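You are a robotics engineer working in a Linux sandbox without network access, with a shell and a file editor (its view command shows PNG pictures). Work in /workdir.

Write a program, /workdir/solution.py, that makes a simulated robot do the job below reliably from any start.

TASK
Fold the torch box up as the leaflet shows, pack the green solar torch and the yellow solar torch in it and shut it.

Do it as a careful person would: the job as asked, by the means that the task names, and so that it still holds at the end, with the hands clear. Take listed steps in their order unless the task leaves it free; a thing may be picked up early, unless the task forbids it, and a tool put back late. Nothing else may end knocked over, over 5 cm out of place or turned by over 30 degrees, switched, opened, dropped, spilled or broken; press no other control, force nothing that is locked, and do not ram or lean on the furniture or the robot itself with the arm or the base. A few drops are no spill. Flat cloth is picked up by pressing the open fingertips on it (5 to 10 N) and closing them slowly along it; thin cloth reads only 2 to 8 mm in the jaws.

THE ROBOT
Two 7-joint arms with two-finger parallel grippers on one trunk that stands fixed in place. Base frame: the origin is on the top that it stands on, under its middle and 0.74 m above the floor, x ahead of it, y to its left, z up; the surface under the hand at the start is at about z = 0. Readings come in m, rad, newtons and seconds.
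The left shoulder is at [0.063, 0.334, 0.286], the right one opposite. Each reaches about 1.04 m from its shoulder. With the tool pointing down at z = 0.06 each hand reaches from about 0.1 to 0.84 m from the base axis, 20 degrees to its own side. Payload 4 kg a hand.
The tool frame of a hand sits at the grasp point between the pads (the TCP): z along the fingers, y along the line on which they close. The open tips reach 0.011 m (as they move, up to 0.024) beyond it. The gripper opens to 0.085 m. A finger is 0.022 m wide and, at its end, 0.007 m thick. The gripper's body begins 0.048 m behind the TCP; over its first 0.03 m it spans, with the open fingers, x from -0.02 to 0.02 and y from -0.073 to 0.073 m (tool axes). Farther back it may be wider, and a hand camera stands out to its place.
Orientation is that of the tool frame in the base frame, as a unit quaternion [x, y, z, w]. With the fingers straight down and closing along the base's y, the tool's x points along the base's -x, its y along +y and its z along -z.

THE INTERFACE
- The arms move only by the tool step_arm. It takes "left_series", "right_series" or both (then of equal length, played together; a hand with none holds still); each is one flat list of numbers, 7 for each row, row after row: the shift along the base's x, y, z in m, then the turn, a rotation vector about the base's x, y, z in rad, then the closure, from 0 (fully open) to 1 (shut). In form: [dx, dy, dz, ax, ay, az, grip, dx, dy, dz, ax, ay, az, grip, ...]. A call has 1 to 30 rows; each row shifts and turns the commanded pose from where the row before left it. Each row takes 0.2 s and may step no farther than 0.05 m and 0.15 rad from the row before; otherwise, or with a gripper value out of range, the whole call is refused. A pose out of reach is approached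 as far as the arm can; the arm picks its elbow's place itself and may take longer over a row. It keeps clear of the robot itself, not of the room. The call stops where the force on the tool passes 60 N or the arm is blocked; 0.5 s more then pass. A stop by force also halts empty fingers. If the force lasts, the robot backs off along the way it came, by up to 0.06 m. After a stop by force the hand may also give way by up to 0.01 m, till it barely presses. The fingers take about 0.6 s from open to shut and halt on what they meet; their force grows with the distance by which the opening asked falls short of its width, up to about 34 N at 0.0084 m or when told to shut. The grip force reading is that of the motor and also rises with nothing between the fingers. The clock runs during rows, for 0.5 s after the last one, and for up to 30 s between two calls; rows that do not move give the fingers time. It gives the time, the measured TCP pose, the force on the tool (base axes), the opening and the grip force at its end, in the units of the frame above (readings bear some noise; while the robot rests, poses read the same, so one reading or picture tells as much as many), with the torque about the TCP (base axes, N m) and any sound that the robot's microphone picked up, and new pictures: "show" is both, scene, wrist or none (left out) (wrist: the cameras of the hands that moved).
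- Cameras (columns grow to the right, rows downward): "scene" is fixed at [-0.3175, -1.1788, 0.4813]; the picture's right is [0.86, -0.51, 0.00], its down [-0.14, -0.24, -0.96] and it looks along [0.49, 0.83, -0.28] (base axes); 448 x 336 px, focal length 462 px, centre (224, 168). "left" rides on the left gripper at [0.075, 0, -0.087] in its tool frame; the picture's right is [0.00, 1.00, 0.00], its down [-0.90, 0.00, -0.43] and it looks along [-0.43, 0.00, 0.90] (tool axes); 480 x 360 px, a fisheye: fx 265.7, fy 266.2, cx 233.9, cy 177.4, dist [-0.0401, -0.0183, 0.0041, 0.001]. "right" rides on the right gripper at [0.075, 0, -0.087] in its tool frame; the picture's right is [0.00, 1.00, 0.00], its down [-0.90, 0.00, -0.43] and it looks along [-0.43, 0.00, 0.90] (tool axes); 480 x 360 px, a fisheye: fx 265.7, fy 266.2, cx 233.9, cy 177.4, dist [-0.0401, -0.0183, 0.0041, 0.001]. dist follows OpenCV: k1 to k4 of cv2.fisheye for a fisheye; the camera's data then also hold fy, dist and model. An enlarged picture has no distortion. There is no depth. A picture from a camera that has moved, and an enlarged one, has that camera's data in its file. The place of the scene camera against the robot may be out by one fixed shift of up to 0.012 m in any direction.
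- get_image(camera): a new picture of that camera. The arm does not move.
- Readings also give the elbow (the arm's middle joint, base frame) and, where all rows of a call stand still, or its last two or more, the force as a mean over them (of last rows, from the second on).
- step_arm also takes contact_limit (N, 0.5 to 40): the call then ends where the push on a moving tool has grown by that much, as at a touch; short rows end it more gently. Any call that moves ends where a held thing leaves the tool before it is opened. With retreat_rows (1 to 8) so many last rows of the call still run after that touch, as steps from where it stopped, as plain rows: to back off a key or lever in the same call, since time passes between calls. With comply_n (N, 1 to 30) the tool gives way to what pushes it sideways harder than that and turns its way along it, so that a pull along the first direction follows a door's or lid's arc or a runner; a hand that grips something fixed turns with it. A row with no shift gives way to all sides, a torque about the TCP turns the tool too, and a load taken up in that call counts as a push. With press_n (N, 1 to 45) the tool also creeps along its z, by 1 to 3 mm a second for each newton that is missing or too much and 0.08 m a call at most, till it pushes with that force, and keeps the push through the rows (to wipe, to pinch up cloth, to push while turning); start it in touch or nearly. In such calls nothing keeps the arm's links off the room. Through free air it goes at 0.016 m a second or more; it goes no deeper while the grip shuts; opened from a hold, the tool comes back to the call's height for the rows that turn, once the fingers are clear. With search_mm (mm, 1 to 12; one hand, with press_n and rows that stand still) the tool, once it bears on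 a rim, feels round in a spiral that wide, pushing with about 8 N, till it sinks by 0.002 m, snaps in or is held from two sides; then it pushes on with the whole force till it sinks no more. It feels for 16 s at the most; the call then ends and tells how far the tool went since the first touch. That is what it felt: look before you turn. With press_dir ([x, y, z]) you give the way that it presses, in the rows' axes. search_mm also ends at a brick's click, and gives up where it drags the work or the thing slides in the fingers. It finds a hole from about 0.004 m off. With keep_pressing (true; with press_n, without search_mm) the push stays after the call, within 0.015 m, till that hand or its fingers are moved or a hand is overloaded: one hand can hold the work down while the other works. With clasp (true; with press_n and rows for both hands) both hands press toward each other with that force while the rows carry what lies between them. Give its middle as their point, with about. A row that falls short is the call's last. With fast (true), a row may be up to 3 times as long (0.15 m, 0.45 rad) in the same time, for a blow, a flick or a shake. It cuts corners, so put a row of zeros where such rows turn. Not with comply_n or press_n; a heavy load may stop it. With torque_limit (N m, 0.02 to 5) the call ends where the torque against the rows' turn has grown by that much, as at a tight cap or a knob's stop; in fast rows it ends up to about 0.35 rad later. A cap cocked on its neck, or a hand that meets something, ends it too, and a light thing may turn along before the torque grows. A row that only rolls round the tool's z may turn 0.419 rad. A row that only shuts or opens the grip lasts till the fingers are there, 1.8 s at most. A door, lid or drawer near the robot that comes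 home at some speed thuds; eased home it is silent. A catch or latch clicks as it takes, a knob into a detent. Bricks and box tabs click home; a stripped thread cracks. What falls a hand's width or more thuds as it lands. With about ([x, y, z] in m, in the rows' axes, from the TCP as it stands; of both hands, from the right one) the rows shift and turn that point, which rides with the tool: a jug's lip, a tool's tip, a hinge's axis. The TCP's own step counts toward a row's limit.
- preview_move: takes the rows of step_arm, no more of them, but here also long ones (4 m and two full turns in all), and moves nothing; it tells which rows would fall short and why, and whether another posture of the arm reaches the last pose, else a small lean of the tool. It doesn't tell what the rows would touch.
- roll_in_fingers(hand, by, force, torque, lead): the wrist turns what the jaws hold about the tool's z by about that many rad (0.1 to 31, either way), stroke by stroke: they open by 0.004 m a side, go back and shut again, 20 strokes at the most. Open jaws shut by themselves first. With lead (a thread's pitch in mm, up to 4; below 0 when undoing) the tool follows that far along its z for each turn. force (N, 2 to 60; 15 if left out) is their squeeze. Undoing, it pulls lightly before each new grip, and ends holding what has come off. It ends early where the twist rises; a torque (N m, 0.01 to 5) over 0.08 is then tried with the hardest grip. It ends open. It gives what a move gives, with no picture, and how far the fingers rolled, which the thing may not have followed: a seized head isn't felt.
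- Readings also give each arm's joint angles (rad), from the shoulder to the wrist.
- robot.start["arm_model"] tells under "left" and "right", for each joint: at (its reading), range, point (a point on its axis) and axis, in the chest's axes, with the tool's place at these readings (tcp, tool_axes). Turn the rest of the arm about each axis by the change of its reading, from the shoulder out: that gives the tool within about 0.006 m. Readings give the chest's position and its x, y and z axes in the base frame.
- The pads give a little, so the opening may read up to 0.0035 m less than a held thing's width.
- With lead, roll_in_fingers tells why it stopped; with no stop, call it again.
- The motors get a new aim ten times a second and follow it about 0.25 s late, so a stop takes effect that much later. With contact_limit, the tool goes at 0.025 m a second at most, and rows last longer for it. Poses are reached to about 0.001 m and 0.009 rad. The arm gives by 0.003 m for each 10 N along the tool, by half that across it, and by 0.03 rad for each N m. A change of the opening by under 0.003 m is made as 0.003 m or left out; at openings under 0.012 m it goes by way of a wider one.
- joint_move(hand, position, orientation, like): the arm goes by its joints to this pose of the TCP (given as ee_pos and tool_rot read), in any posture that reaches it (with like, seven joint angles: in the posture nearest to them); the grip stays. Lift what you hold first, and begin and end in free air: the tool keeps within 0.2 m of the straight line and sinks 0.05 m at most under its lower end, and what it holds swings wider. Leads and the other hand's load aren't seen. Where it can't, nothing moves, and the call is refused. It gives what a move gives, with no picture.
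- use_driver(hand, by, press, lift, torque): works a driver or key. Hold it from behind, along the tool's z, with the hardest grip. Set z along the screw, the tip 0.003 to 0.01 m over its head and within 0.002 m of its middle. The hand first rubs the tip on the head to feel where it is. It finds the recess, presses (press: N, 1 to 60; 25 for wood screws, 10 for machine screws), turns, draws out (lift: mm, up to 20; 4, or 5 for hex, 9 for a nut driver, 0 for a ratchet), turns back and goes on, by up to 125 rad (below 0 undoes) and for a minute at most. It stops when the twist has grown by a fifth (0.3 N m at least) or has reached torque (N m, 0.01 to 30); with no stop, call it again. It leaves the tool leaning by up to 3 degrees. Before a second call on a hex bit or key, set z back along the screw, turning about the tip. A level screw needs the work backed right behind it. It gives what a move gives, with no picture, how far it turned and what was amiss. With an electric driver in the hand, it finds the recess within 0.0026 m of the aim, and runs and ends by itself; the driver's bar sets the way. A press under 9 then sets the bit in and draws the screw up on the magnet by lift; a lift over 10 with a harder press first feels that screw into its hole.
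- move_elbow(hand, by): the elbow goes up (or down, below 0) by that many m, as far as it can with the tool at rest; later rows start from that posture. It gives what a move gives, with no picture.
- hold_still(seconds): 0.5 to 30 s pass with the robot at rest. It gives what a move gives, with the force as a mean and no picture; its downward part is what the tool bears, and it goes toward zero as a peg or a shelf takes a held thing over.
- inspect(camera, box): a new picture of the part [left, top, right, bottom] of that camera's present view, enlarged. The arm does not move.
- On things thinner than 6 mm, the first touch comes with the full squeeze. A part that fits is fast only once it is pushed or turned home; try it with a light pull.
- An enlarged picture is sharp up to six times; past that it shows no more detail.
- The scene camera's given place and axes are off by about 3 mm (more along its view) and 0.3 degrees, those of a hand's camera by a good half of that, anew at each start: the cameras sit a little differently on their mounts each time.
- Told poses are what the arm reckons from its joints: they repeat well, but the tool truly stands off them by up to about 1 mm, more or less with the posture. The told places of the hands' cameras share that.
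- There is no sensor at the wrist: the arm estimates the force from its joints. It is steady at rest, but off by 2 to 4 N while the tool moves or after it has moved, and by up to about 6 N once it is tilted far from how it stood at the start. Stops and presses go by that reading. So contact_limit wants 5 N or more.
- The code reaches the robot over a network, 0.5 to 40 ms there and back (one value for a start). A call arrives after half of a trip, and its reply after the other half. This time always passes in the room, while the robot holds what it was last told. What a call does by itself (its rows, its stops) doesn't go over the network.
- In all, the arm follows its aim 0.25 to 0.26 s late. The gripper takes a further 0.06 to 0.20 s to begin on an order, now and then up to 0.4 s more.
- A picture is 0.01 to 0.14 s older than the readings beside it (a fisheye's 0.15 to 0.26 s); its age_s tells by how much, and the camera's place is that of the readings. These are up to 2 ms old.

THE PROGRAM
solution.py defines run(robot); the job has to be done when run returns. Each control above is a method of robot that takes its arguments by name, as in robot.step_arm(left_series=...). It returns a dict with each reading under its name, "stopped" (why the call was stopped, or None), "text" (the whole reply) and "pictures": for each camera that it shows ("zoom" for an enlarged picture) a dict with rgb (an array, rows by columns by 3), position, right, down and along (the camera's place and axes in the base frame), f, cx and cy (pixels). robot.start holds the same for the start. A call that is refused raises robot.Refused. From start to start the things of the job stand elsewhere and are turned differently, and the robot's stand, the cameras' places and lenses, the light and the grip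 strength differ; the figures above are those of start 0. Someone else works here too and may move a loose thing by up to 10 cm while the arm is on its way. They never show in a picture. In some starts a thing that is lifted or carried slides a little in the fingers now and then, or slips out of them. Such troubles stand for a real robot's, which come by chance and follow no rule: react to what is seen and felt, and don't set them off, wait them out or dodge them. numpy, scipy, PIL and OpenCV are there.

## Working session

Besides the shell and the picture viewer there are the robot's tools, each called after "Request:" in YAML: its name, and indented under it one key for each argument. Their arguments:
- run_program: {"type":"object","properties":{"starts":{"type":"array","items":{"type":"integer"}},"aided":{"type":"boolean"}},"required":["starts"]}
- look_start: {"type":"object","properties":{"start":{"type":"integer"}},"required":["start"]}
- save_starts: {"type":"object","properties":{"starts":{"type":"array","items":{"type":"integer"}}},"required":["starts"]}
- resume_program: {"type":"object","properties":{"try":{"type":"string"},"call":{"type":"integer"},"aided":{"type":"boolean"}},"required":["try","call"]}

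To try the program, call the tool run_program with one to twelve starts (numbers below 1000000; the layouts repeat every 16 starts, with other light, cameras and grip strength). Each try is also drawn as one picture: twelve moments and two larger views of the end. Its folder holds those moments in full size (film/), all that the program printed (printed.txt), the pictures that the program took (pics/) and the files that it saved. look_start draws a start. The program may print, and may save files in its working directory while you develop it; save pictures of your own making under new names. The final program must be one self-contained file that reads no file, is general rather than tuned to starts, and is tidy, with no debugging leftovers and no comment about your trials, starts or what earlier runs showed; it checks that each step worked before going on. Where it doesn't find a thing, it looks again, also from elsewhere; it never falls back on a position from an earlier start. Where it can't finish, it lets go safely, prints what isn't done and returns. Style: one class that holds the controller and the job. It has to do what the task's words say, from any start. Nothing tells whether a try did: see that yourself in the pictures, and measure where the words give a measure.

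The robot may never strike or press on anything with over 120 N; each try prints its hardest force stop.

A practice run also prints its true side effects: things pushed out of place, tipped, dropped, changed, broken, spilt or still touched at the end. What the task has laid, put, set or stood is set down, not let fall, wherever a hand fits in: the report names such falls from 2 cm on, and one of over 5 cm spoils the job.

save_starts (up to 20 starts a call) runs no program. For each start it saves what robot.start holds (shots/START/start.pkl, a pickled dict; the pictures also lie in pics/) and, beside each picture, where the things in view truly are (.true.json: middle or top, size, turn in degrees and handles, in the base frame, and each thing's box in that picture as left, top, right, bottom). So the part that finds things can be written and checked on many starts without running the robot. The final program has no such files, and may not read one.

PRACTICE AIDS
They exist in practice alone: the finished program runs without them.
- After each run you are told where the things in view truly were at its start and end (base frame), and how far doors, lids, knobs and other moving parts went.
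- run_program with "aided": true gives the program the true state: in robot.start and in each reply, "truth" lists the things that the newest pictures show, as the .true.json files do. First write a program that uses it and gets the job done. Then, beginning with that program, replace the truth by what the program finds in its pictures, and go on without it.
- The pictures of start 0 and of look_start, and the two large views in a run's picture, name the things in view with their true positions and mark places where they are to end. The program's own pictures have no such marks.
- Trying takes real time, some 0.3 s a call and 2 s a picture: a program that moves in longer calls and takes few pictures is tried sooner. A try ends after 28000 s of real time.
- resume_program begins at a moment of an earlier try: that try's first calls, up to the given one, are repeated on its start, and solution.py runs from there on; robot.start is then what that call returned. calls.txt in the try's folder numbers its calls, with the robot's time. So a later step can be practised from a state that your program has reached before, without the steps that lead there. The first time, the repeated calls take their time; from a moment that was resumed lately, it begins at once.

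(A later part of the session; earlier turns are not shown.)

```bash
cd /workdir && cat src/e_steps.py
```

```text
    # ------------------------------------------------------------------ handling the card

    def approach(self, hand, key, grip):
        """Bring a hand to hover over a key while the other one is at home."""
        self.go_home(other(hand))
        self.travel(hand, key[0] + HOVER * UP, key[1], grip)
        self.check_box(hand)

    def pin(self, plan, wanted=0.008):
        """Hold the card down with the shut fingertips of the hand that does not fold; its lag tells how hard."""
        hand = other(plan.hand)
        self.approach(hand, plan.pin, 1.0)
        self.lower(hand, (plan.pin[0] + 0.006 * UP, None))
        lag = -0.005
        for _ in range(4):
            self.shift(hand, (lag - wanted) * UP, step=0.004)
            lag = self.pose(hand)[0][2] - self.aim[hand][0][2]
            if lag > wanted - 0.0014:
                return
        raise Trouble("the card is not pinned")

    def unpin(self, plan):
        self.shift(other(plan.hand), 0.025 * UP, step=0.012)

    def pinch(self, hand, key):
        self.approach(hand, (key[0] - HOVER * (key[1][:, 2] + UP), key[1]), 0.55)
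        self.nip(hand, key)

    def nip(self, hand, key):
        self.lower(hand, key[:2])
        self.take_hold(hand, "card", 0.75, 0.9, 1.0)

    def drag(self, handle, hand, poses):
        """Take a side between the fingers and slide the box through the poses."""
        first, *keys = self.dragging_stroke(handle, np.vstack([pose_of(self.box), poses]))
        self.pinch(hand, first)
        self.outcomes = [posed(poses[-1])]
        self.move(hand, [(p + 0.001 * UP, axes) for p, axes, _ in keys] + [keys[-1][:2]], step=0.015, swing=0.05)
        self.box, self.outcomes = {**self.box, **posed(poses[-1])}, [{}]
        self.release(hand, 0.65)
        self.shift(hand, -0.05 * keys[-1][1][:, 2], step=0.02)
        self.see_box()

    def push(self, keys, hand, poses):
        """Slide the flat blank through the poses, with a fingertip that runs on the table."""
        self.approach(hand, keys[0], 1.0)
        self.lower(hand, (keys[0][0] + 0.008 * UP, None))
        self.outcomes = [posed(poses[-1])]
        self.move(hand, keys + shifted(keys[-1:], keys[0][0] - keys[1][0]), step=0.005)
        self.box, self.outcomes = {**self.box, **posed(poses[-1])}, [{}]
        self.shift(hand, 0.04 * UP, step=0.02)
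        self.see_box()

    @staticmethod
    def leading(point, inward, camera):
        """The key that puts the leading edge of the shut fingertips at the point."""
        axes = downward(camera)
        return point - axes @ [np.sign(camera @ inward) * PAD_HALF, 0, TIP], axes, 1.0

    def prying_stroke(self, hinge, outward, length, camera, angle=38):
        """Push on the edge of a flat panel, carry it a little way up by friction and let it go.

        None if the finger would catch the table's edge instead."""
        def key(degrees, radius):
            return self.leading(hinge + radius * raised(outward, degrees) - depth * UP, -outward, camera)

        margin = self.support(hinge + length * outward)
        if -0.012 < margin < 0.018:
            return None
        depth = 0.0015 if margin > 0 else 0.003
        return ([key(0, length + 0.008)], [key(a, length - 0.003) for a in np.linspace(0, angle, 9)],
                [key(angle, length + 0.012), key(0.7 * angle, length + 0.012), key(14, length + 0.012)])

    def pry_up(self, hand, approach, lift, release):
        """Play a prying stroke, fitted to where the edge stops the finger. Returns the edge's offset."""
        inward = unit(lift[0][0] - approach[-1][0])
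        self.travel(hand, approach[0][0] + 0.01 * UP, *approach[0][1:])
        self.move(hand, approach, step=0.006)
        reached = -np.inf
        for extra in np.arange(-0.003, 0.0085, 0.0016):
            self.move(hand, [(lift[0][0] + extra * inward, None)], step=0.003)
            before, reached = reached, (self.pose(hand)[0] - lift[0][0]) @ inward
            if extra - reached > (0.0028 if reached - before < 0.0008 else 0.006):
                break
        else:
            raise Trouble("the finger does not feel the edge of the card")
        offset = (reached + 0.003) * inward
        self.move(hand, shifted(lift, offset + 0.0003 * self.attempt * inward), step=0.008)
        self.wait(3)
        self.move(hand, shifted(release, offset), step=0.015)
        return offset

    def get_under(self, plan, pry, keys, lifted):
        """Pin the card and bring the finger to the first key, prying the panel up unless it is lifted already."""
        if not lifted:
            return shifted(keys, self.pry_up(plan.hand, *pry))
        self.travel(plan.hand, keys[0][0] + 0.01 * UP, *keys[0][1:])
        return keys

    def folding_stroke(self, hinge, outward, length, angle, camera):
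        """Come under the lifted edge, walk the panel upright, then fold it over by its back."""
        points = [hinge + (length + 0.01) * outward + 0.003 * UP]
        for a in [*np.arange(16, 90, 7.0), *np.arange(90, angle, 10.0), angle]:
            back = hinge + CARD / 2 * raised(outward, a - 90)
            points.append(back + length * raised(outward, a) - 0.001 * outward - (0.015 + back[2]) * UP if a < 90
                          else back + (length - 0.016) * raised(outward, a) + CARD / 2 * UP)
        return [self.leading(point, -outward, camera) for point in points]

    def fold_over(self, panel, hinges, way, length, spots, favourite, angle, outcome):
        """Crease a panel that lies on the table so far that it springs back to where it is wanted.

        hinges are (cost, u, v) on its crease; way is the direction in u and v in which it lies."""
        def strokes():
            outward, found = way[0] * self.across + way[1] * self.along, []
            for (cost, u, v), facing in itertools.product(hinges, (1, -1)):
                pry = self.prying_stroke(self.at(u, v), outward, length, facing * outward)
                fold = self.folding_stroke(self.at(u, v), outward, length, angle, facing * outward)
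                found += [(cost, sum(pry, []) + fold, (pry, fold, outward))] if pry else []
            return found

        plan = self.prepare(strokes, lambda: self.pins(spots), [{panel: a} for a in np.linspace(0, angle, 13)], favourite)
        hand, (pry, fold, outward) = plan.hand, plan.stroke
        self.pin(plan)
        self.outcomes = [outcome] + [{panel: a} for a in (1, 20, 35, 50, 65, 78, 104)]
        fold = self.get_under(plan, pry, fold, self.angle(panel) > 18)
        self.move(hand, fold, step=0.01)
        self.wait(7)
        back = fold[:-int(angle / 20) - 2:-1]
        self.move(hand, back + [(back[-1][0] + 0.015 * outward, None)], step=0.015)
        self.shift(hand, 0.04 * UP)
        self.unpin(plan)
        self.see_box(0.04 + 0.75 * hinges[0][2])

    # ------------------------------------------------------------------ the leaflet's steps

    def raise_side(self, side):
        name = SIDES[side]
        hinges = [(0.02 * abs(v), side * SIDE_U, v) for v in (0, -0.035, 0.035, -0.068, 0.068)]
        spots = [(0.02 * abs(v) + 0.02 * abs(u), -side * u, v) for u in (0.0, 0.025, 0.05, -0.015) for v in (0, -0.06, 0.06)]
        self.fold_over(f"{name} side", hinges, (side, 0), WALL, spots, TRAY_STATION, 163 if self.angle(f"{name} side") > 70 else 160,
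                       {f"{name} side": 92, f"{name} front ear": -30, f"{name} back ear": -30})

    def fold_ear(self, side, end):
        """Take an ear between the fingers and turn it about its crease into the box."""
        def strokes():
            hinge = self.side_point(side, end * EAR_V, 0.046 + TIP)
            ways = [np.cos(a) * end * self.along - np.sin(a) * side * self.across
                    for a in np.radians(np.linspace(self.angle(ear), 153, 21))]
            options = [[(hinge + 0.042 * way, downward(facing * way), 0.55 if way is ways[0] else 1.0) for way in ways]
                       for facing in (1, -1)]
            return [(0.0, keys, keys) for keys in options]

        ear = f"{SIDES[side]} {ENDS[end]} ear"
        _, hand, keys, _, _ = self.prepare(strokes, None, [{ear: a} for a in range(0, 150, 30)], TRAY_STATION)
        self.pinch(hand, keys[0])
        self.outcomes = [{ear: a} for a in (87, -30, -10, 10)]
        self.move(hand, keys[1:])
        self.wait(7)
        self.move(hand, keys[:12:-1])
        self.release(hand, 0.75)
        self.shift(hand, 0.04 * UP, step=0.02)
        self.see_box()

    def front_point(self, u, root, roll, reach):
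        """A point on the outer face of the inner wall, for given angles of the front wall and of the roll."""
        def way(degrees):
            return raised(-self.along, degrees)

        return (self.at(u, -END_V, CARD / 2) + WALL * way(root) + 0.005 * way(root + roll / 2)
                + reach * way(root + roll) + CARD / 2 * way(root + roll - 90))

    def front_stroke(self, u, first, second, sway):
        """Lift the far edge of the inner wall, push the front wall upright, then roll the wall over."""
        def swayed(axes, part=1.0):
            return turn(np.cross(UP, self.far * self.across), sway * part) @ axes

        def nose(point, lean=0.0, under=0.0):
            axes = swayed(downward(first * self.along, lean, -self.along), (lean / 30) ** 2)
            return point - axes @ [first * PAD_HALF, 0, TIP - under], axes, 1.0

        def fork(point, lean, opening, offset):
            axes = swayed(downward(second * self.across, lean, -self.along))
            ahead = np.sign(axes[:, 1] @ self.along) * axes[:, 1]
            return point - offset * ahead - tip_reach(opening) * axes[:, 2], axes, 1 - opening / OPENING

        pry = self.prying_stroke(self.at(u, -END_V), -self.along, FRONT, first * self.along, 52)
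        lift = [nose(self.at(u, -END_V - FRONT - 0.01, 0.005))]
        lift += [nose(self.front_point(u, root, roll, 0.063), lean, under) for root, roll, lean, under in
                 ((12, 2, 5, 0.023), (17, 6, 18, 0.022), (22, 10, 30, 0.023), (28, 14, 30, 0.026), (35, 16, 30, 0.028))]
        lift += [nose(self.front_point(u, root, 18, 0.037), 30) for root in (45, 55, 65, 75, 85, 90)]
        roll = [fork(self.front_point(u, 90, roll, 0.037), 30, opening, opening / 2 + PAD_THICK)
                for roll, opening in ((30, 0), (35, 0.02), (45, 0.045), (58, 0.045), (70, 0.045))]
        roll += [fork(self.at(u, -END_V - CARD / 2, z), lean, opening, -opening / 2) for z, lean, opening in
                 ((0.054, 30, 0.045), (0.052, 15, 0.045), (0.046, 0, 0.045), (0.032, 0, 0.04),
                  (0.024, 0, 0.032), (0.02, 0, 0.026), (0.021, 0, 0.02), (0.023, 0, 0.012))]
        if self.angle("inner wall") > 40:
            return [], [], [fork(self.at(u, -END_V - out, z), 30, 0.07, -0.035) for out, z in ((0.06, 0.04), (0.002, 0.05))] + roll[5:]
        return pry, lift, roll

    def lock_tabs(self, hand):
        """Close the fingers lightly on the double wall, easing it up, then push it down till its tabs click."""
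        for inward, opening in ((0.0025, 0.003), (0.0, 0.003), (0.0, 0.0), (0.0, 0.0)):
            if self.width(hand) > 0.009:
                self.move(hand, [(self.aim[hand][0] + 0.002 * UP - inward * self.along, None, 1 - opening / OPENING)], rest=2)
        for opening in (0.003,) * 6 + (0.0015,) * 2:
            if not self.clicks and self.width(hand) < 0.009:
                self.move(hand, [(self.aim[hand][0] - 0.003 * UP, None, 1 - opening / OPENING)], step=0.002, rest=1)
        self.set_grip(hand, 0.7)

    def roll_front_wall(self):
        def strokes():
            found = []
            for u, first, second, sway in itertools.product((0, 0.02, -0.02), (1, -1), (1, -1), (0, 12)):
                pry, lift, roll = self.front_stroke(u, first, second, sway)
                if pry is not None:
                    found.append((0.05 * abs(u) + 0.0004 * sway, sum(pry, []) + lift + roll, (pry, lift, roll)))
            return found

        def state(root, roll):
            return {"front wall": root, "wall top": roll / 2, "inner wall": roll / 2}

        spots = [(0.02 * v, u, v) for u in (0, -0.03, 0.03) for v in (0.02, 0.04, 0.055)]
        states = [state(a, 0) for a in range(15, 90, 15)] + [state(90, a) for a in range(30, 181, 15)]
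        plan = self.prepare(strokes, lambda: self.pins(spots), states, TRAY_STATION)
        hand, (pry, lift, roll) = plan.hand, plan.stroke
        self.pin(plan)
        self.outcomes = [state(90, 180)] + [state(*pair) for pair in itertools.product((1, 15, 30, 45, 55), (0, 30, 60, 90, 110))]
        self.clicks = 0
        keys = self.get_under(plan, pry, lift + roll, self.angle("front wall") > 12)
        if lift:
            self.move(hand, keys[:len(lift)], step=0.008, swing=0.07)
            self.wait(3)
        self.move(hand, keys[len(lift):], step=0.012, swing=0.1, rest=1)
        self.lock_tabs(hand)
        self.shift(hand, 0.075 * UP, step=0.02)
        self.unpin(plan)
        self.see_box()

    def fold_flap(self):
        hinges = [(0.02 * abs(u), u, FLAP_V) for u in (0, -0.035, 0.035, -0.07, 0.07)]
        spots = [(0.0, u, v) for u in (0, -0.04, 0.04, -0.08, 0.08) for v in (0.17, 0.19)]
        self.fold_over("flap", hinges, (0, 1), FLAP, spots, LID_STATION, 100, {"flap": 57})

    def fold_wing(self, side):
        wing = f"{SIDES[side]} wing"
        hinges = [(0.0, side * WING_U, v) for v in (0.228, 0.245, 0.262)]
        spots = [(0.0, -side * u, v) for u in (0, 0.03, 0.06) for v in (0.17, 0.21, 0.25)]
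        self.fold_over(wing, hinges, (side, 0), WING, spots, LID_STATION, 160 if self.angle(wing) > 70 else 157, {wing: 92})

    def lid_point(self, u, angles, reach):
        """A point on the outer face of the last panel, for angles of the back wall, the lid and the flap."""
        lengths = (WALL, LID)[:len(angles) - 1] + (reach,)
        return (self.at(u, END_V, CARD / 2) + CARD / 2 * raised(self.along, sum(angles) - 90)
                + sum(length * raised(self.along, a) for length, a in zip(lengths, np.cumsum(angles))))

    def lid_strokes(self, slopes):
        """The ways (cost, u, facing, keys) to come under the end of the lid and stand the back wall up with it.

        A lid that has been bent before is pushed at its crease instead, so that its wings still clear the ears."""
        def key(angles, reach, lean, under=0.0):
            axes = turn(np.cross(UP, self.far * self.across), sway * lean / 30) @ downward(facing * self.along, lean, self.along)
            return self.lid_point(u, angles, reach) - axes @ [-facing * PAD_HALF, 0, TIP - under], axes, 1.0

        low = [angles for angles in ((2, 9), (8, 12), (13, 14), (19, 14), (26, 14), (33, 14))
               if sum(angles) > self.angle("back wall") + self.angle("lid") - 12 or angles[0] > 15]
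        for u, facing, sway, slope in itertools.product(self.far * np.array([0, 0.04, -0.04, 0.07]), (1, -1), (0, 15), slopes):
            if self.angle("lid") > 20:
                keys = [key((back, self.angle("lid")), 0.012, min(130 - 1.3 * back, 30))
< truncated lines 269-283 >
..._point(u, angles, reach) + offset * self.along + tip_reach(opening) * UP,
                    downward(second * self.across), 1 - opening / OPENING)

        over = [self.leading(self.lid_point(u, (90, lid), reach), -self.along, first * self.along)
                for lid, reach in ((42, 0.075), (52, 0.09), (60, 0.11))] + [fork((90, 62), 0.13, PAD_THICK, 0)]
        tuck = [fork(angles, reach, 0.04) for angles, reach in
                (((90, 61), 0.133), ((90, 62), LID), ((89, 62, 66), 0.018), ((89, 62, 66), 0.04), ((88, 63, 76), 0.039),
                 ((87, 64, 86), 0.038), ((86, 66, 96), 0.036), ((84, 70, 107), 0.035), ((84, 76, 105), 0.028), ((85, 80, 97), 0.021))]
        return over, tuck + [fork((87, lid), reach, -0.04) for lid, reach in ((81, 0.09), (86, 0.115), (90, 0.139), (93.5, 0.139))]

    def tilting_stroke(self, side, facing, lean):
        """Take a standing wing between the fingers and tilt the lid up by it, about the crease of the back wall."""
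        tool = downward(np.array([0, facing, 0]), lean, np.array([0, 1, 0]))
        u = WING_U + 0.047 * np.cos(np.radians(self.angle(f"{SIDES[side]} wing")))
        point = [side * u, 0.243, WING - 0.024] - TIP * tool[:, 2]
        frames = [card_frames({**self.box, "back wall": a})["lid"] for a in np.linspace(self.angle("back wall"), 50, 9)]
        return [(origin + axes @ point, axes @ tool, 1.0 if i else 0.55) for i, (axes, origin) in enumerate(frames)]

    def raise_back_wall(self):
        def strokes():
            tilts = [(0.0002 * (lean - 25), facing, self.tilting_stroke(side, facing, lean) if flat else [])
                     for side, facing, lean in itertools.product(SIDES, (1, -1), (25, 35))]
            return [(cost + extra, tilt + upright[:-1], (tilt, upright[:-1]))
                    for cost, _, facing, upright in self.lid_strokes([30]) for extra, alike, tilt in tilts if alike == facing]

        flat = self.angle("back wall") + self.angle("lid") < 14
        spots = [(0.0, u, v) for u in (0, -0.04, 0.04) for v in (-0.005, -0.02, -0.035, -0.05)]
        states = [{"back wall": a, "lid": 14} for a in range(0, 91, 15)] + [{"back wall": 90, "lid": 22}]
        plan = self.prepare(strokes, lambda: self.pins(spots), states, LID_STATION)
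        hand, (tilt, upright) = plan.hand, plan.stroke
        self.pin(plan, 0.005)
        self.outcomes = [{"back wall": back, "lid": lid} for back, lid in ((35, 7), (0, 0), (18, 1), (50, 10))]
        if tilt:
            self.travel(hand, tilt[0][0] + HOVER * UP, *tilt[0][1:])
            self.nip(hand, tilt[0])
            self.move(hand, tilt[1:], step=0.015)
            self.wait(5)
            self.move(hand, tilt[:2:-1], step=0.015)
            self.release(hand, 0.7)
            self.shift(hand, 0.05 * UP, step=0.02)
            self.box["back wall"] = 20
        self.travel(hand, *upright[0])
        self.move(hand, upright, step=0.015, swing=0.1)
        self.wait(7)
        self.move(hand, upright[:-12:-1], step=0.025)
        self.shift(hand, 0.05 * self.along)
        self.unpin(plan)
        self.see_box()

    def prepare_shutting(self):
        def strokes():
            found = []
            for (cost, u, first, upright), second in itertools.product(self.lid_strokes([30, 18]), (1, -1)):
                over, tuck = self.shutting_stroke(u, first, second)
                found.append((cost, upright + over + tuck, (upright + over, tuck)))
            return found

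        states = [{"back wall": a, "lid": 14} for a in (50, 70)] + [{"back wall": 90, "lid": a} for a in (20, 45, 70)]
        return self.prepare(strokes, self.backstops, states, LID_STATION, joins=0.5)

    def shut_lid(self):
        """One hand brings the lid over and tucks the flap in; the other keeps the box from sliding away from it."""
        plan = self.prepare_shutting()
        hand, (over, tuck) = plan.hand, plan.stroke
        self.approach(hand, over[0], 1.0)
        self.lower(hand, over[0])
        self.outcomes = [{"back wall": back, "lid": lid, "flap": flap} for back, lid, flap in
                         ((88, 92, 88), (88, 80, 80), (85, 65, 60), (60, 55, 60), (45, 45, 60), (39, 33, 60), (35, 8, 57))]
        self.move(hand, over, step=0.012, swing=0.1)
        self.box.update({"back wall": 90, "lid": 62})
        self.travel(other(hand), plan.pin[0] + 0.015 * self.along, *plan.pin[1:])
        self.move(other(hand), [plan.pin], step=0.005)
        if self.move(hand, tuck, step=0.008, contact_limit=16):
            raise Trouble("the flap does not go in")
        self.wait(7)
        self.shift(hand, 0.03 * UP, step=0.005)
        self.shift(other(hand), 0.02 * self.along + 0.01 * UP, step=0.01)
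        self.wait(5)
        self.see_box()

    # ------------------------------------------------------------------ the torches

    @staticmethod
    def grasp(torch, facing, lean, roll):
        """The pose that holds a torch by its body, with the wrist leaning along it and rolled round it."""
        spin = turn(UP, torch["yaw"])
        return (place(torch) + spin @ TORCH_GRIP + 0.0003 * abs(roll) * UP,
                turn(spin[:, 0], roll) @ downward(facing * spin[:, 0], lean, spin[:, 0]))

    def plan_carry(self, torch, places, leans, rolls=(0,)):
        """The best way to take a torch by its body to one of the places (cost, torch)."""
        around = self.things()
        around = cKDTree(around[(around[:, 2] > 0.012) & (cKDTree(torch_points(torch)).query(around)[0] > 1e-6)])
        strokes = []
        for way in itertools.product((1, -1), leans, rolls):
            start = *self.grasp(torch, *way), 0.25
            hands = [self.shape(hand, [start]) for hand in HANDS]
            if max(room[0] for _, room in hands) > SCANT and clearance(hands[0][0][0, ARM_BALLS:], around) > -0.008:
                strokes += [(cost + 0.0003 * abs(way[1]) + 0.001 * abs(way[2]), [start, (*self.grasp(goal, *way), 0.4)], (way, goal))
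                            for cost, goal in places]
        return self.share(sorted(strokes, key=lambda stroke: stroke[0]), chained=False)

    def carry(self, torch, plan, floor):
        hand, (way, goal) = plan.hand, plan.stroke
        position, axes = self.grasp(torch, *way)
        self.go_home(other(hand))
        self.travel(hand, position + HOVER * UP, axes, 0.15)
        views = [self.view(hand)]
        seen = settle(views, "torch", torch_faces, [torch], 0.008, 0.0005)
        share, pixels = agreement(views, "torch", torch_faces(seen))
        if share < 0.85 or pixels < 1500 or np.linalg.norm(place(seen) - place(torch)) > 0.025:
            raise Trouble("the torch is not where it was")
        torch.update(seen)
        position, axes = self.grasp(torch, *way)
        self.lower(hand, (position + 0.05 * UP, axes, 0.25), (position, None))
        load = (torch_points(torch)[::3] - position) @ axes
        self.take_hold(hand, (position, axes, load), 0.35, 0.5, 1.0)
        if not 0.028 < self.width(hand) < 0.05:
            raise Trouble("the torch is not between the fingers")
        torch["held"] = True
        self.shift(hand, 0.02 * UP, step=0.01)
        position, axes = self.grasp(goal, *way)
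        self.set_down(hand, position + floor * UP, axes, load)
        torch.update(goal, held=False)

    def set_down(self, hand, position, axes, load):
        self.travel(hand, position + 0.09 * UP, axes, load=load)
        if self.width(hand) < 0.025:
            raise Trouble("the torch has slipped out")
        self.move(hand, [(position, None)], contact_limit=8)
        if self.pose(hand)[0][2] > position[2] + 0.02:
            raise Trouble("the torch does not go down")
        self.release(hand, 0.38)
        self.shift(hand, HOVER * UP, step=0.02)

    def park(self, torch, keep_clear=np.zeros((0, 4)), suits=bool):
        """Lay a torch aside in a place that suits, clear of the given balls and, if it can be, of where the box is yet to go."""
        rolled = {"front wall": 90, "wall top": 90, "inner wall": 90}
        stations = [{}, self.station(TRAY_STATION), {**self.station(LID_STATION), **rolled}]
        cards = [covering(card_faces({**self.box, **station}), 3) for station in stations[::2 if self.angle("inner wall") == 90 else 1]]
        corridor = cKDTree(np.vstack([a + part * (b - a) for a, b in zip(cards, cards[1:]) for part in np.linspace(0, 1, 5)]))
        grid = np.array(list(itertools.product(np.arange(-0.2, 0.6, 0.02), np.arange(-0.8, 0.81, 0.02), range(0, 180, 45))))
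        half = 0.06 * np.array([heading(yaw) for yaw in grid[:, 2]])
        middles = grid * [1, 1, 0] + 0.025 * UP
        bodies = balls(middles - half, middles + half, 0.03, 4)
        second = [torch_points(t) for t in self.torches if t is not torch]
        free = ((self.support(bodies).min(1) > 0.04) & (gap(bodies, self.fixtures()) > 0.02)
                & (clearance(bodies, cKDTree(np.vstack([*second, self.leaflet.data * [1, 1, 0]]))) > 0.04)
                & (clearance(bodies, cKDTree(np.vstack([cards[0], keep_clear[keep_clear[:, 3] == 0, :3]]))) > 0.025)
                & (gap(bodies, np.vstack([keep_clear[keep_clear[:, 3] > 0], self.post])) > 0.02))
        reach = np.min([np.linalg.norm(middles - shoulder * [1, 1, 0], axis=1) for shoulder in self.shoulder.values()], axis=0)
        costs = (0.3 * np.maximum(0.08 - clearance(bodies, corridor), 0) + 0.2 * np.maximum(0.08 - self.support(bodies).min(1), 0)
                 + 0.3 * np.maximum(0.28 - reach, 0) + 0.1 * np.maximum(0.15 - grid[:, 0], 0)
                 + 0.015 * np.linalg.norm(middles - place(torch), axis=1))
        places = ((costs[i], posed(grid[i] + [0, 0, flip])) for i in np.flatnonzero(free)[np.argsort(costs[free])][::2]
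                  for flip in (0, 180) if suits(posed(grid[i] + [0, 0, flip])))
        while batch := list(itertools.islice(places, 240)):
            if plan := self.plan_carry(torch, batch, (0, 15, -15, 30, -30), (0, 12, -12)):
                self.carry(torch, plan, 0.0)
                return self.see_box()
        raise Trouble("there is no place to lay a torch aside")

    def pack(self):
        """Lay the next torch in the box, across it; the second one goes head to tail with the first."""
        def plan_from(lying):
            places = [(0.0, posed(self.at(0, v) + [0, 0, self.box["yaw"] + spin])) for spin in turns]
            return self.plan_carry(lying, places, (0, 15, -15))

        if not self.packed:
            self.prepare_shutting()
        torch, v, turns = self.torches[0], -0.019, (0, 180)
        for first_v, first_turn in self.packed:
            v, turns = 0.044 if first_v < 0.012 else -0.019, [180 * (abs(first_turn) < 90)]
        plan = plan_from(torch)
        if plan is None:
            self.park(torch, suits=plan_from)
            return
        self.carry(torch, plan, CARD)
        views = self.see_box()
        torch.update(settle(views, "torch", torch_faces, [torch], 0.004, 0.001))
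        if agreement(views, "torch", torch_faces(torch))[0] < 0.75:
            raise Trouble("the torch does not lie in the box")
        self.packed.append((v, wrap(torch["yaw"] - self.box["yaw"])))
        self.torches.pop(0)

    # ------------------------------------------------------------------ the job

    def let_go(self):
        """Put back what is carried, open the fingers that hold something and take both hands away."""
        for hand in sorted(HANDS, key=lambda h: -self.pose(h)[0][2]):
            self.aim[hand] = self.pose(hand)
            with contextlib.suppress(Trouble):
                if isinstance(self.holding[hand], tuple) and self.width(hand) > 0.025:
                    self.set_down(hand, *self.holding[hand])
            with contextlib.suppress(Trouble):
                if self.holding[hand] or self.width(hand) > 0.002:
                    self.holding[hand] = None
                    self.release(hand, max(1 - (self.width(hand) + 0.016) / OPENING, 0))
                if self.pose(hand)[0][2] < 0.15:
                    self.shift(hand, 0.04 * UP, step=0.01)
        for torch in self.torches:
            torch["held"] = False
        for hand in HANDS:
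            try:
                self.go_home(hand)
            except Trouble:
                self.unwind(hand)

    def insist(self, what, finished, step):
        """Do a step till it is seen to be finished; after trouble, let go and look at everything anew."""
        self.wary, troubled = True, False
        for self.attempt in range(6):
            try:
                if troubled:
                    self.let_go()
                    self.see_box()
                    if self.torches:
                        self.see_torches()
                    troubled = False
                if not finished():
                    step()
                if finished():
                    return
            except Trouble as trouble:
                print(f"While trying to {what}: {trouble}.")
                troubled = True
        raise Trouble(f"the robot could not {what}")

    def steps(self):
        """The job in its order: what a step is for, how to tell that it is finished, and the step."""
        def stands(panel, least):
            return lambda: self.angle(panel) >= least

        sides = self.far, -self.far
        for side in sides:
            yield f"raise the {SIDES[side]} side", stands(f"{SIDES[side]} side", 87), functools.partial(self.raise_side, side)
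        for end, side in itertools.product((1, -1), sides):
            ear = f"{SIDES[side]} {ENDS[end]} ear"
            yield f"fold the {ear} in", stands(ear, 45), functools.partial(self.fold_ear, side, end)
        yield "roll the front wall into its slots", lambda: self.angle("inner wall") == 90 and self.clicks, self.roll_front_wall
        yield "crease the flap", stands("flap", 48), self.fold_flap
        for side in sides:
            yield f"crease the {SIDES[side]} wing", stands(f"{SIDES[side]} wing", 86), functools.partial(self.fold_wing, side)
        yield "raise the back wall", lambda: self.angle("back wall") + self.angle("lid") > 30, self.raise_back_wall
        yield "pack the first torch", lambda: len(self.packed) > 0, self.pack
        yield "pack the second torch", lambda: len(self.packed) > 1, self.pack
        yield "shut the lid", lambda: self.angle("back wall") + self.angle("lid") > 172, self.shut_lid

    def work(self):
        try:
            for hand in sorted(HANDS, key=lambda h: -self.pose(h)[0][1] * self.shoulder[h][1]):
                self.unwind(hand)
            self.survey()
            for step in self.steps():
                self.insist(*step)
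            print("The box is folded, packed and shut.")
        except Trouble as trouble:
            print(f"Not done: {trouble}, and the steps after that are left.")
        with contextlib.suppress(Trouble):
            self.let_go()


def run(robot):
    TorchPacker(robot).work()
```

```bash
cd /workdir && sed -n 266,286p src/e_steps.py; cat src/d_plan.py
```

```text
        for u, facing, sway, slope in itertools.product(self.far * np.array([0, 0.04, -0.04, 0.07]), (1, -1), (0, 15), slopes):
            if self.angle("lid") > 20:
                keys = [key((back, self.angle("lid")), 0.012, min(130 - 1.3 * back, 30))
                        for back in np.linspace(self.angle("back wall") - 14, 90, 8)]
                keys = shifted(keys[:1], 0.02 * self.along) + keys + [key((90, 36), 0.04, 8)]
            else:
                keys = [key(low[0], LID + 0.045, slope, 0.014)]
                keys += [key(angles, LID, slope, min(0.013 + 0.0005 * angles[0], 0.022)) for angles in low]
                keys += [key((back, 14), LID, 30, 0.022) for back in (40, 46)]
                keys += [key(angles, reach, lean) for angles, reach, lean in
                         (((54, 14), 0.135, 30), ((62, 14), 0.13, 30), ((66, 15), 0.1, 30), ((70, 16), 0.07, 30),
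                          ((80, 18), 0.07, 27), ((90, 20), 0.07, 18), ((90, 32), 0.07, 8))]
            yield 0.05 * abs(u) + 0.0003 * sway - 0.0002 * (slope - 30), u, facing, keys

    def shutting_stroke(self, u, first, second):
        """Bend the lid over; then, with one finger on it, tuck the flap in with the other and press the lid home."""
        def fork(angles, reach, offset, opening=0.08):
            return (self.lid_point(u, angles, reach) + offset * self.along + tip_reach(opening) * UP,
                    downward(second * self.across), 1 - opening / OPENING)

        over = [self.leading(self.lid_point(u, (90, lid), reach), -self.along, first * self.along)
    # ------------------------------------------------------------------ planning a step

    @property
    def across(self):
        return heading(self.box["yaw"])

    @property
    def along(self):
        return heading(self.box["yaw"] + 90)

    @property
    def far(self):
        """The sign of u on the side that is away from the robot."""
        return 1 if self.across[0] > 0 else -1

    def at(self, u, v, z=0.0):
        return place(self.box) + u * self.across + v * self.along + z * UP

    def angle(self, panel):
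        return self.box.get(panel, 0.0)

    def side_point(self, side, v, z):
        """The point at a height z over the middle of the upper part of a standing side."""
        return self.at(side * (SIDE_U + 0.054 * np.cos(np.radians(self.angle(f"{SIDES[side]} side")))), v, z)

    def things(self):
        """Points on the box and on the torches that are not in a hand."""
        lying = [torch_points(torch) for torch in self.torches if not torch.get("held")]
        return np.vstack([np.zeros((0, 3)), *lying, *([covering(card_faces(self.box))] if self.box else [])])

    @contextlib.contextmanager
    def supposing(self, changes):
        box, self.box = self.box, {**self.box, **changes}
        try:
            yield
        finally:
            self.box = box

    def swept(self, states=()):
        """The points that the card fills as it is and in the given states, for the box at the origin."""
        card = np.vstack([covering(card_faces({**self.box, **state, **posed(np.zeros(3))})) for state in [{}, *states]])
        return card[np.unique((card / 0.006).round(), axis=0, return_index=True)[1]]

    def box_rooms(self, poses, card):
        """For each pose, what the card has to spare to the robot, to the leaflet and to tipping off the table."""
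        def room(obstacle, points):
            local = (obstacle[:, :3] - poses[:, None] * [1, 1, 0]) @ spins(poses)
            return clearance(np.dstack([local, 0 * local[..., 0] + obstacle[:, 3]]), cKDTree(points))

        weight = np.array([np.vstack(card_faces({**self.box, **posed(np.zeros(3))})).mean(0), np.zeros(3)])
        return np.column_stack([room(self.fixtures(), card[card[:, 2] > 0.005]) - 0.002,
                                room(self.footprint, card * [1, 1, 0]) - 0.01,
                                self.support(carried(weight, poses)).min(1) - 0.035])

    def passable(self, poses):
        """Which of the poses the box can be slid through: those with room, or with as much as it has now."""
        rooms = self.box_rooms(np.vstack([pose_of(self.box), poses]), self.swept())
        return (rooms[1:] > np.minimum(rooms[0], 0) - 0.002).all(1)

    def pins(self, spots):
        """The ways (cost, key) to hold the card down at one of the spots (cost, u, v)."""
        leans = [(0, UP)] + [(25, heading(self.box["yaw"] + way)) for way in range(0, 360, 45)]
        tools = [(0.0001 * lean[0], downward(heading(self.box["yaw"] + camera), *lean))
                 for camera in range(0, 360, 90) for lean in leans]
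        spots = [(cost, self.at(u, v, CARD)) for cost, u, v in spots if self.support(self.at(u, v)) > 0.02]
        return [(cost + extra, (point + abs(axes[2, :2]) @ [PAD_HALF, PAD_THICK] * UP - TIP * axes[:, 2], axes, 1.0))
                for cost, point in spots for extra, axes in tools]

    def backstops(self):
        """The ways (cost, key) to stand the shut fingertips behind the upright back wall."""
        tools = [(0.0001 * abs(way - 90), downward(heading(self.box["yaw"] + camera), lean, heading(self.box["yaw"] + way)))
                 for camera in range(0, 360, 90) for lean, way in ((20, 90), (30, 90), (40, 90), (35, 50), (35, 130))]
        return [(cost + 0.1 * abs(u), (self.at(u, END_V + 0.0025 + abs(self.along @ axes[:, :2]) @ [PAD_HALF, PAD_THICK], 0.03)
                                       - TIP * axes[:, 2], axes, 1.0)) for u in (0, -0.03, 0.03, -0.06, 0.06) for cost, axes in tools]

    def stands(self, hand, helps, card):
        """Those of the helps (cost, key) that a hand has room for, the best first."""
        if not helps:
            return []
        costs, keys = zip(*helps)
        filled, slack = self.shape(hand, keys, chained=False)
        slack = np.minimum(slack, self.shape(hand, [(p + HOVER * UP, axes, 1.0) for p, axes, _ in keys], chained=False)[1])
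        slack[slack > 0] = np.minimum(slack[slack > 0], clearance(filled[slack > 0], card) + 0.01)
        order = np.argsort(costs - np.minimum(slack, AMPLE))
        return [(slack[i], costs[i], keys[i], filled[i] + BERTH) for i in order if slack[i] > SCANT]

    def share(self, strokes, helps=None, card=None, joins=0.0, chained=True, hands=HANDS):
        """The plan with the most room: a hand, one of the strokes (cost, keys, details), and one of the helps for the other.

        The helper stays at home till the share joins of the stroke is done. card holds the points that the card will fill."""
        best, best_score, entry = None, -1.0, None
        chance = np.random.default_rng(self.attempt)
        for hand in hands:
            resting = self.shape(other(hand), [self.home(other(hand))])[0][0] + BERTH
            partners = None if helps else [(AMPLE, 0.0, None, resting)]
            for cost, keys, details in strokes:
                cost += chance.uniform(0, 0.003 * self.attempt)
                if AMPLE - cost <= best_score:
                    continue
                spread = [keys[i] for i in np.unique(np.linspace(0, len(keys) - 1, 14).round().astype(int))]
                filled, slack = self.shape(hand, [(keys[0][0] + HOVER * UP, *keys[0][1:])] + spread, chained)
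                early, late = (part.reshape(-1, 4) for part in np.split(filled + BERTH, [int(joins * len(filled))]))
                slack = min(slack.min(), AMPLE, gap(resting, early) if joins else AMPLE)
                if slack <= SCANT or slack - cost <= best_score:
                    continue
                if partners is None:
                    partners = self.stands(other(hand), helps(), cKDTree(card[(card[:, 2] > 0.012) & (joins == 0)]))
                for pin_slack, pin_cost, pin, pin_filled in partners:
                    if min(pin_slack, AMPLE) - pin_cost - cost <= best_score:
                        break
                    room = min(slack, pin_slack, gap(pin_filled, late))
                    if room > SCANT and room - pin_cost - cost > best_score:
                        best = Plan(room, hand, details, pin, np.vstack([early, late, pin_filled]))
                        best_score, entry = room - pin_cost - cost, keys[int(joins * len(keys))]
        if best and helps:
            (first, waits), (second, comes) = [(other(best.hand), best.pin), (best.hand, entry)][::-1 if joins else 1]
            if self.route(second, self.home(second), comes, self.shape(first, [waits])[0][0]) is None:
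                return self.share(strokes, helps, card, joins, chained, [hand for hand in hands if hand != best.hand])
        return best

    def station(self, favourite):
        """The pose square to the robot at a given x, and shifted by a given amount the way that the lid points."""
        way = np.sign(self.along[1])
        return {"x": favourite[0], "y": way * favourite[1], "yaw": 90 - 90 * way}

    def ranking(self, poses, favourite):
        """The poses' order: first those that are near the favourite station and need little turning."""
        x, y, yaw = (grid_steps(poses, pose_of(self.station(favourite))) * GRID).T
        return np.argsort(np.hypot(x, 0.6 * y) + 0.002 * np.minimum(yaw, 36) + 0.0005 * abs(wrap(poses[:, 2] - self.box["yaw"])))

    def places(self, favourite):
        poses = pose_of(self.station(favourite)) + np.mgrid[-0.3:0.07:0.015, -0.42:0.43:0.03, -180:180:12].reshape(3, -1).T
        return poses[self.ranking(poses, favourite)]

    def handles(self):
        """The ways to take a standing side, clear of the head of a packed torch: the side, v and the camera's way."""
        return [(side, v, facing) for side, v, facing in itertools.product(SIDES, (0, -0.045, 0.045), (1, -1))
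                if self.angle(f"{SIDES[side]} side") > 42
                and not any(abs(v - lying) < 0.042 and side * heading(spin)[0] > 0 for lying, spin in self.packed)]

    def dragging_stroke(self, handle, poses):
        side, v, facing = handle
        outward, angle = np.array([side, 0, 0]), self.angle(f"{SIDES[side]} side")
        point = [side * SIDE_U, v, 0] + (WALL - 0.024 + TIP) * raised(outward, angle)
        tool = downward(np.array([0, facing, 0]), 90 - angle, outward)
        return [(position, axes, 0.55) for position, axes in zip(carried(point[None], poses)[:, 0], spins(poses) @ tool)]

    def plan_slide(self, poses, strokes):
        """A way to slide the box through the poses by one of the strokes (cost, keys, step), or None."""
        plan = self.share(strokes)
        if plan and self.passable(poses).all():
            trail = specks(np.vstack(carried(self.swept()[::2], poses)))
            return plan._replace(stroke=(plan.stroke, poses), filled=np.vstack([plan.filled, trail]))
        return None

    def plan_drag(self, poses):
        return self.plan_slide(poses, [(0.05 * abs(handle[1]), self.dragging_stroke(handle, poses), functools.partial(self.drag, handle))
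                                       for handle in self.handles()])

    def plan_pushes(self, favourite):
        """The ways to slide the flat blank by a fingertip at its rim. It turns as a sheet does that rubs all over."""
        plans, middle = [], self.at(0, 0.06)
        for (u, v, way), side, skew, length in itertools.product(RIM, SIDES, (0, 25, -25), (0.025, 0.05, 0.08)):
            point, inward = self.at(side * u, v), heading(self.box["yaw"] + 90 + side * (way - 90))
            shifts = np.linspace(0, length, 5)[:, None] * (turn(UP, skew) @ inward)
            turns = np.degrees(np.cross(point - middle, shifts)[:, 2]) / (0.16 ** 2 + (point - middle) @ (point - middle))
            poses = np.array([point + shift + turn(UP, by) @ (place(self.box) - point) + (self.box["yaw"] + by) * UP
                              for shift, by in zip(shifts, turns)])
            tips = point + np.vstack([-0.01 * inward, shifts]) - 0.0015 * UP
            options = [[self.leading(tip, inward, facing * inward) for tip in tips] for facing in (1, -1)]
            if self.support(tips).min() > 0.012:
                plans.append(self.plan_slide(poses, [(0.0, keys, functools.partial(self.push, keys)) for keys in options]))
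        plans = [plan for plan in plans if plan]
        return [plans[i] for i in self.ranking(np.reshape([plan.stroke[1][-1] for plan in plans], (-1, 3)), favourite)]

    def drag_map(self):
        """A grid of poses round that of the box, and for each hand and handle the least effort of dragging it there."""
        cells = np.mgrid[-14:15, -18:19, -15:15]
        poses = pose_of(self.box) + GRID * cells.reshape(3, -1).T
        passable = (poses[:, 0] < 0.42) & (abs(poses[:, 1]) < 0.4)
        passable[passable] = self.passable(poses[passable])
        free = np.tile(passable, (2 * len(self.handles()), 1))
        for row, (hand, handle) in zip(free, itertools.product(HANDS, self.handles())):
            row[passable] = self.shape(hand, self.dragging_stroke(handle, poses[passable]), chained=False)[1] > 0.008
        free = free.reshape(-1, *cells[0].shape)
        efforts, before = np.where(free & ~cells.any(0), 0, np.inf), None
        while not np.array_equal(efforts, before):
            stepped = minimum_filter(efforts, (1, 3, 3, 3), mode=("nearest", "nearest", "nearest", "wrap")) + 1
            efforts, before = np.where(free, np.minimum(np.minimum(efforts, stepped), efforts.min(0) + REGRASP), np.inf), efforts
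        return poses, efforts.reshape(len(efforts), -1)

    def detour(self, goal, poses, efforts):
        """The legs, each a row of poses, along which a drag map leads to the goal; none if it does not."""
        def cheapest(effort, beside):
            effort = effort + 0.01 * np.linalg.norm(grid_steps(poses, pose_of(self.box)), axis=1)
            return np.where(grid_steps(poses, beside).max(1) < 1.01, effort, np.inf)

        ends = cheapest(efforts.min(0) + 2 * grid_steps(poses, goal).max(1), goal)
        if np.isinf(ends.min()):
            return []
        cell = ends.argmin()
        way, legs = efforts[:, cell].argmin(), [[poses[cell], goal]]
        while efforts[way, cell] > 0:
            if efforts[way, cell] == efforts[:, cell].min() + REGRASP:
                way = efforts[:, cell].argmin()
                legs.insert(0, [poses[cell]])
            cell = cheapest(efforts[way], poses[cell]).argmin()
            legs[0].insert(0, poses[cell])
        return [np.array(leg) for leg in legs]

    def plan_drags(self, goal, drag_map):
        """One straight drag to the goal, or else several round what is in the way; none if neither will do."""
        here = pose_of(self.box)
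        drags = [self.plan_drag(np.linspace(here, [*goal[:2], here[2] + wrap(goal[2] - here[2])], 14))]
        if not all(drags):
            drags = [self.plan_drag(leg) for leg in self.detour(goal, *drag_map())]
        return drags if all(drags) else []

    def prepare(self, strokes, helps, states, favourite, joins=0.0):
        """Plan a step in which the card goes through the states; first move the box and the torches if need be."""
        def plans_at(poses):
            for pose in poses[(self.box_rooms(poses, card[card[:, 2] > 0.005]) > 0).all(1)]:
                with self.supposing(posed(pose)):
                    points = carried(card, pose[None])[0]
                    found = self.share(strokes(), helps, points, joins)
                if found:
                    yield found._replace(filled=np.vstack([found.filled, specks(points)])), pose

        wanted = 0.012
        for _ in range(8):
            card, slides, drag_map = self.swept(states), [], functools.cache(self.drag_map)
            plan, _ = next(plans_at(pose_of(self.box)[None]), (None, None))
            if self.handles() and not (plan and plan.room > wanted):
                patience = 25
                for option, pose in plans_at(self.places(favourite)):
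                    if option.room > (plan.room + 0.003 if plan else 0) and (drags := self.plan_drags(pose, drag_map)):
                        plan, slides = option, drags
                    patience -= plan is not None
                    if plan and plan.room > 0.016 or not patience:
                        break
            elif not plan:
                pushes = self.plan_pushes(favourite)
                slides = ([push for push in pushes if any(option.room > 0.008 for option, _ in plans_at(push.stroke[1][-1:]))] + pushes)[:1]
            if not plan and not slides:
                raise Trouble("there is no place where the hands can do this")
            filled = np.vstack([part.filled for part in (plan, *slides) if part])
            filled = filled[filled[:, 2] - filled[:, 3] < 0.08]
            blocking = [torch for torch in self.torches if clearance(filled, cKDTree(torch_points(torch))) < 0.012]
            if not blocking and not slides:
                return plan
            for torch in blocking:
                self.park(torch, filled)
            for _, hand, (step, poses), _, _ in slides:
                if grid_steps(poses[:1], pose_of(self.box)).max() < 0.75:
                    step(hand, poses)
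                    wanted = SCANT
        raise Trouble("the box does not stay where it is put")
```

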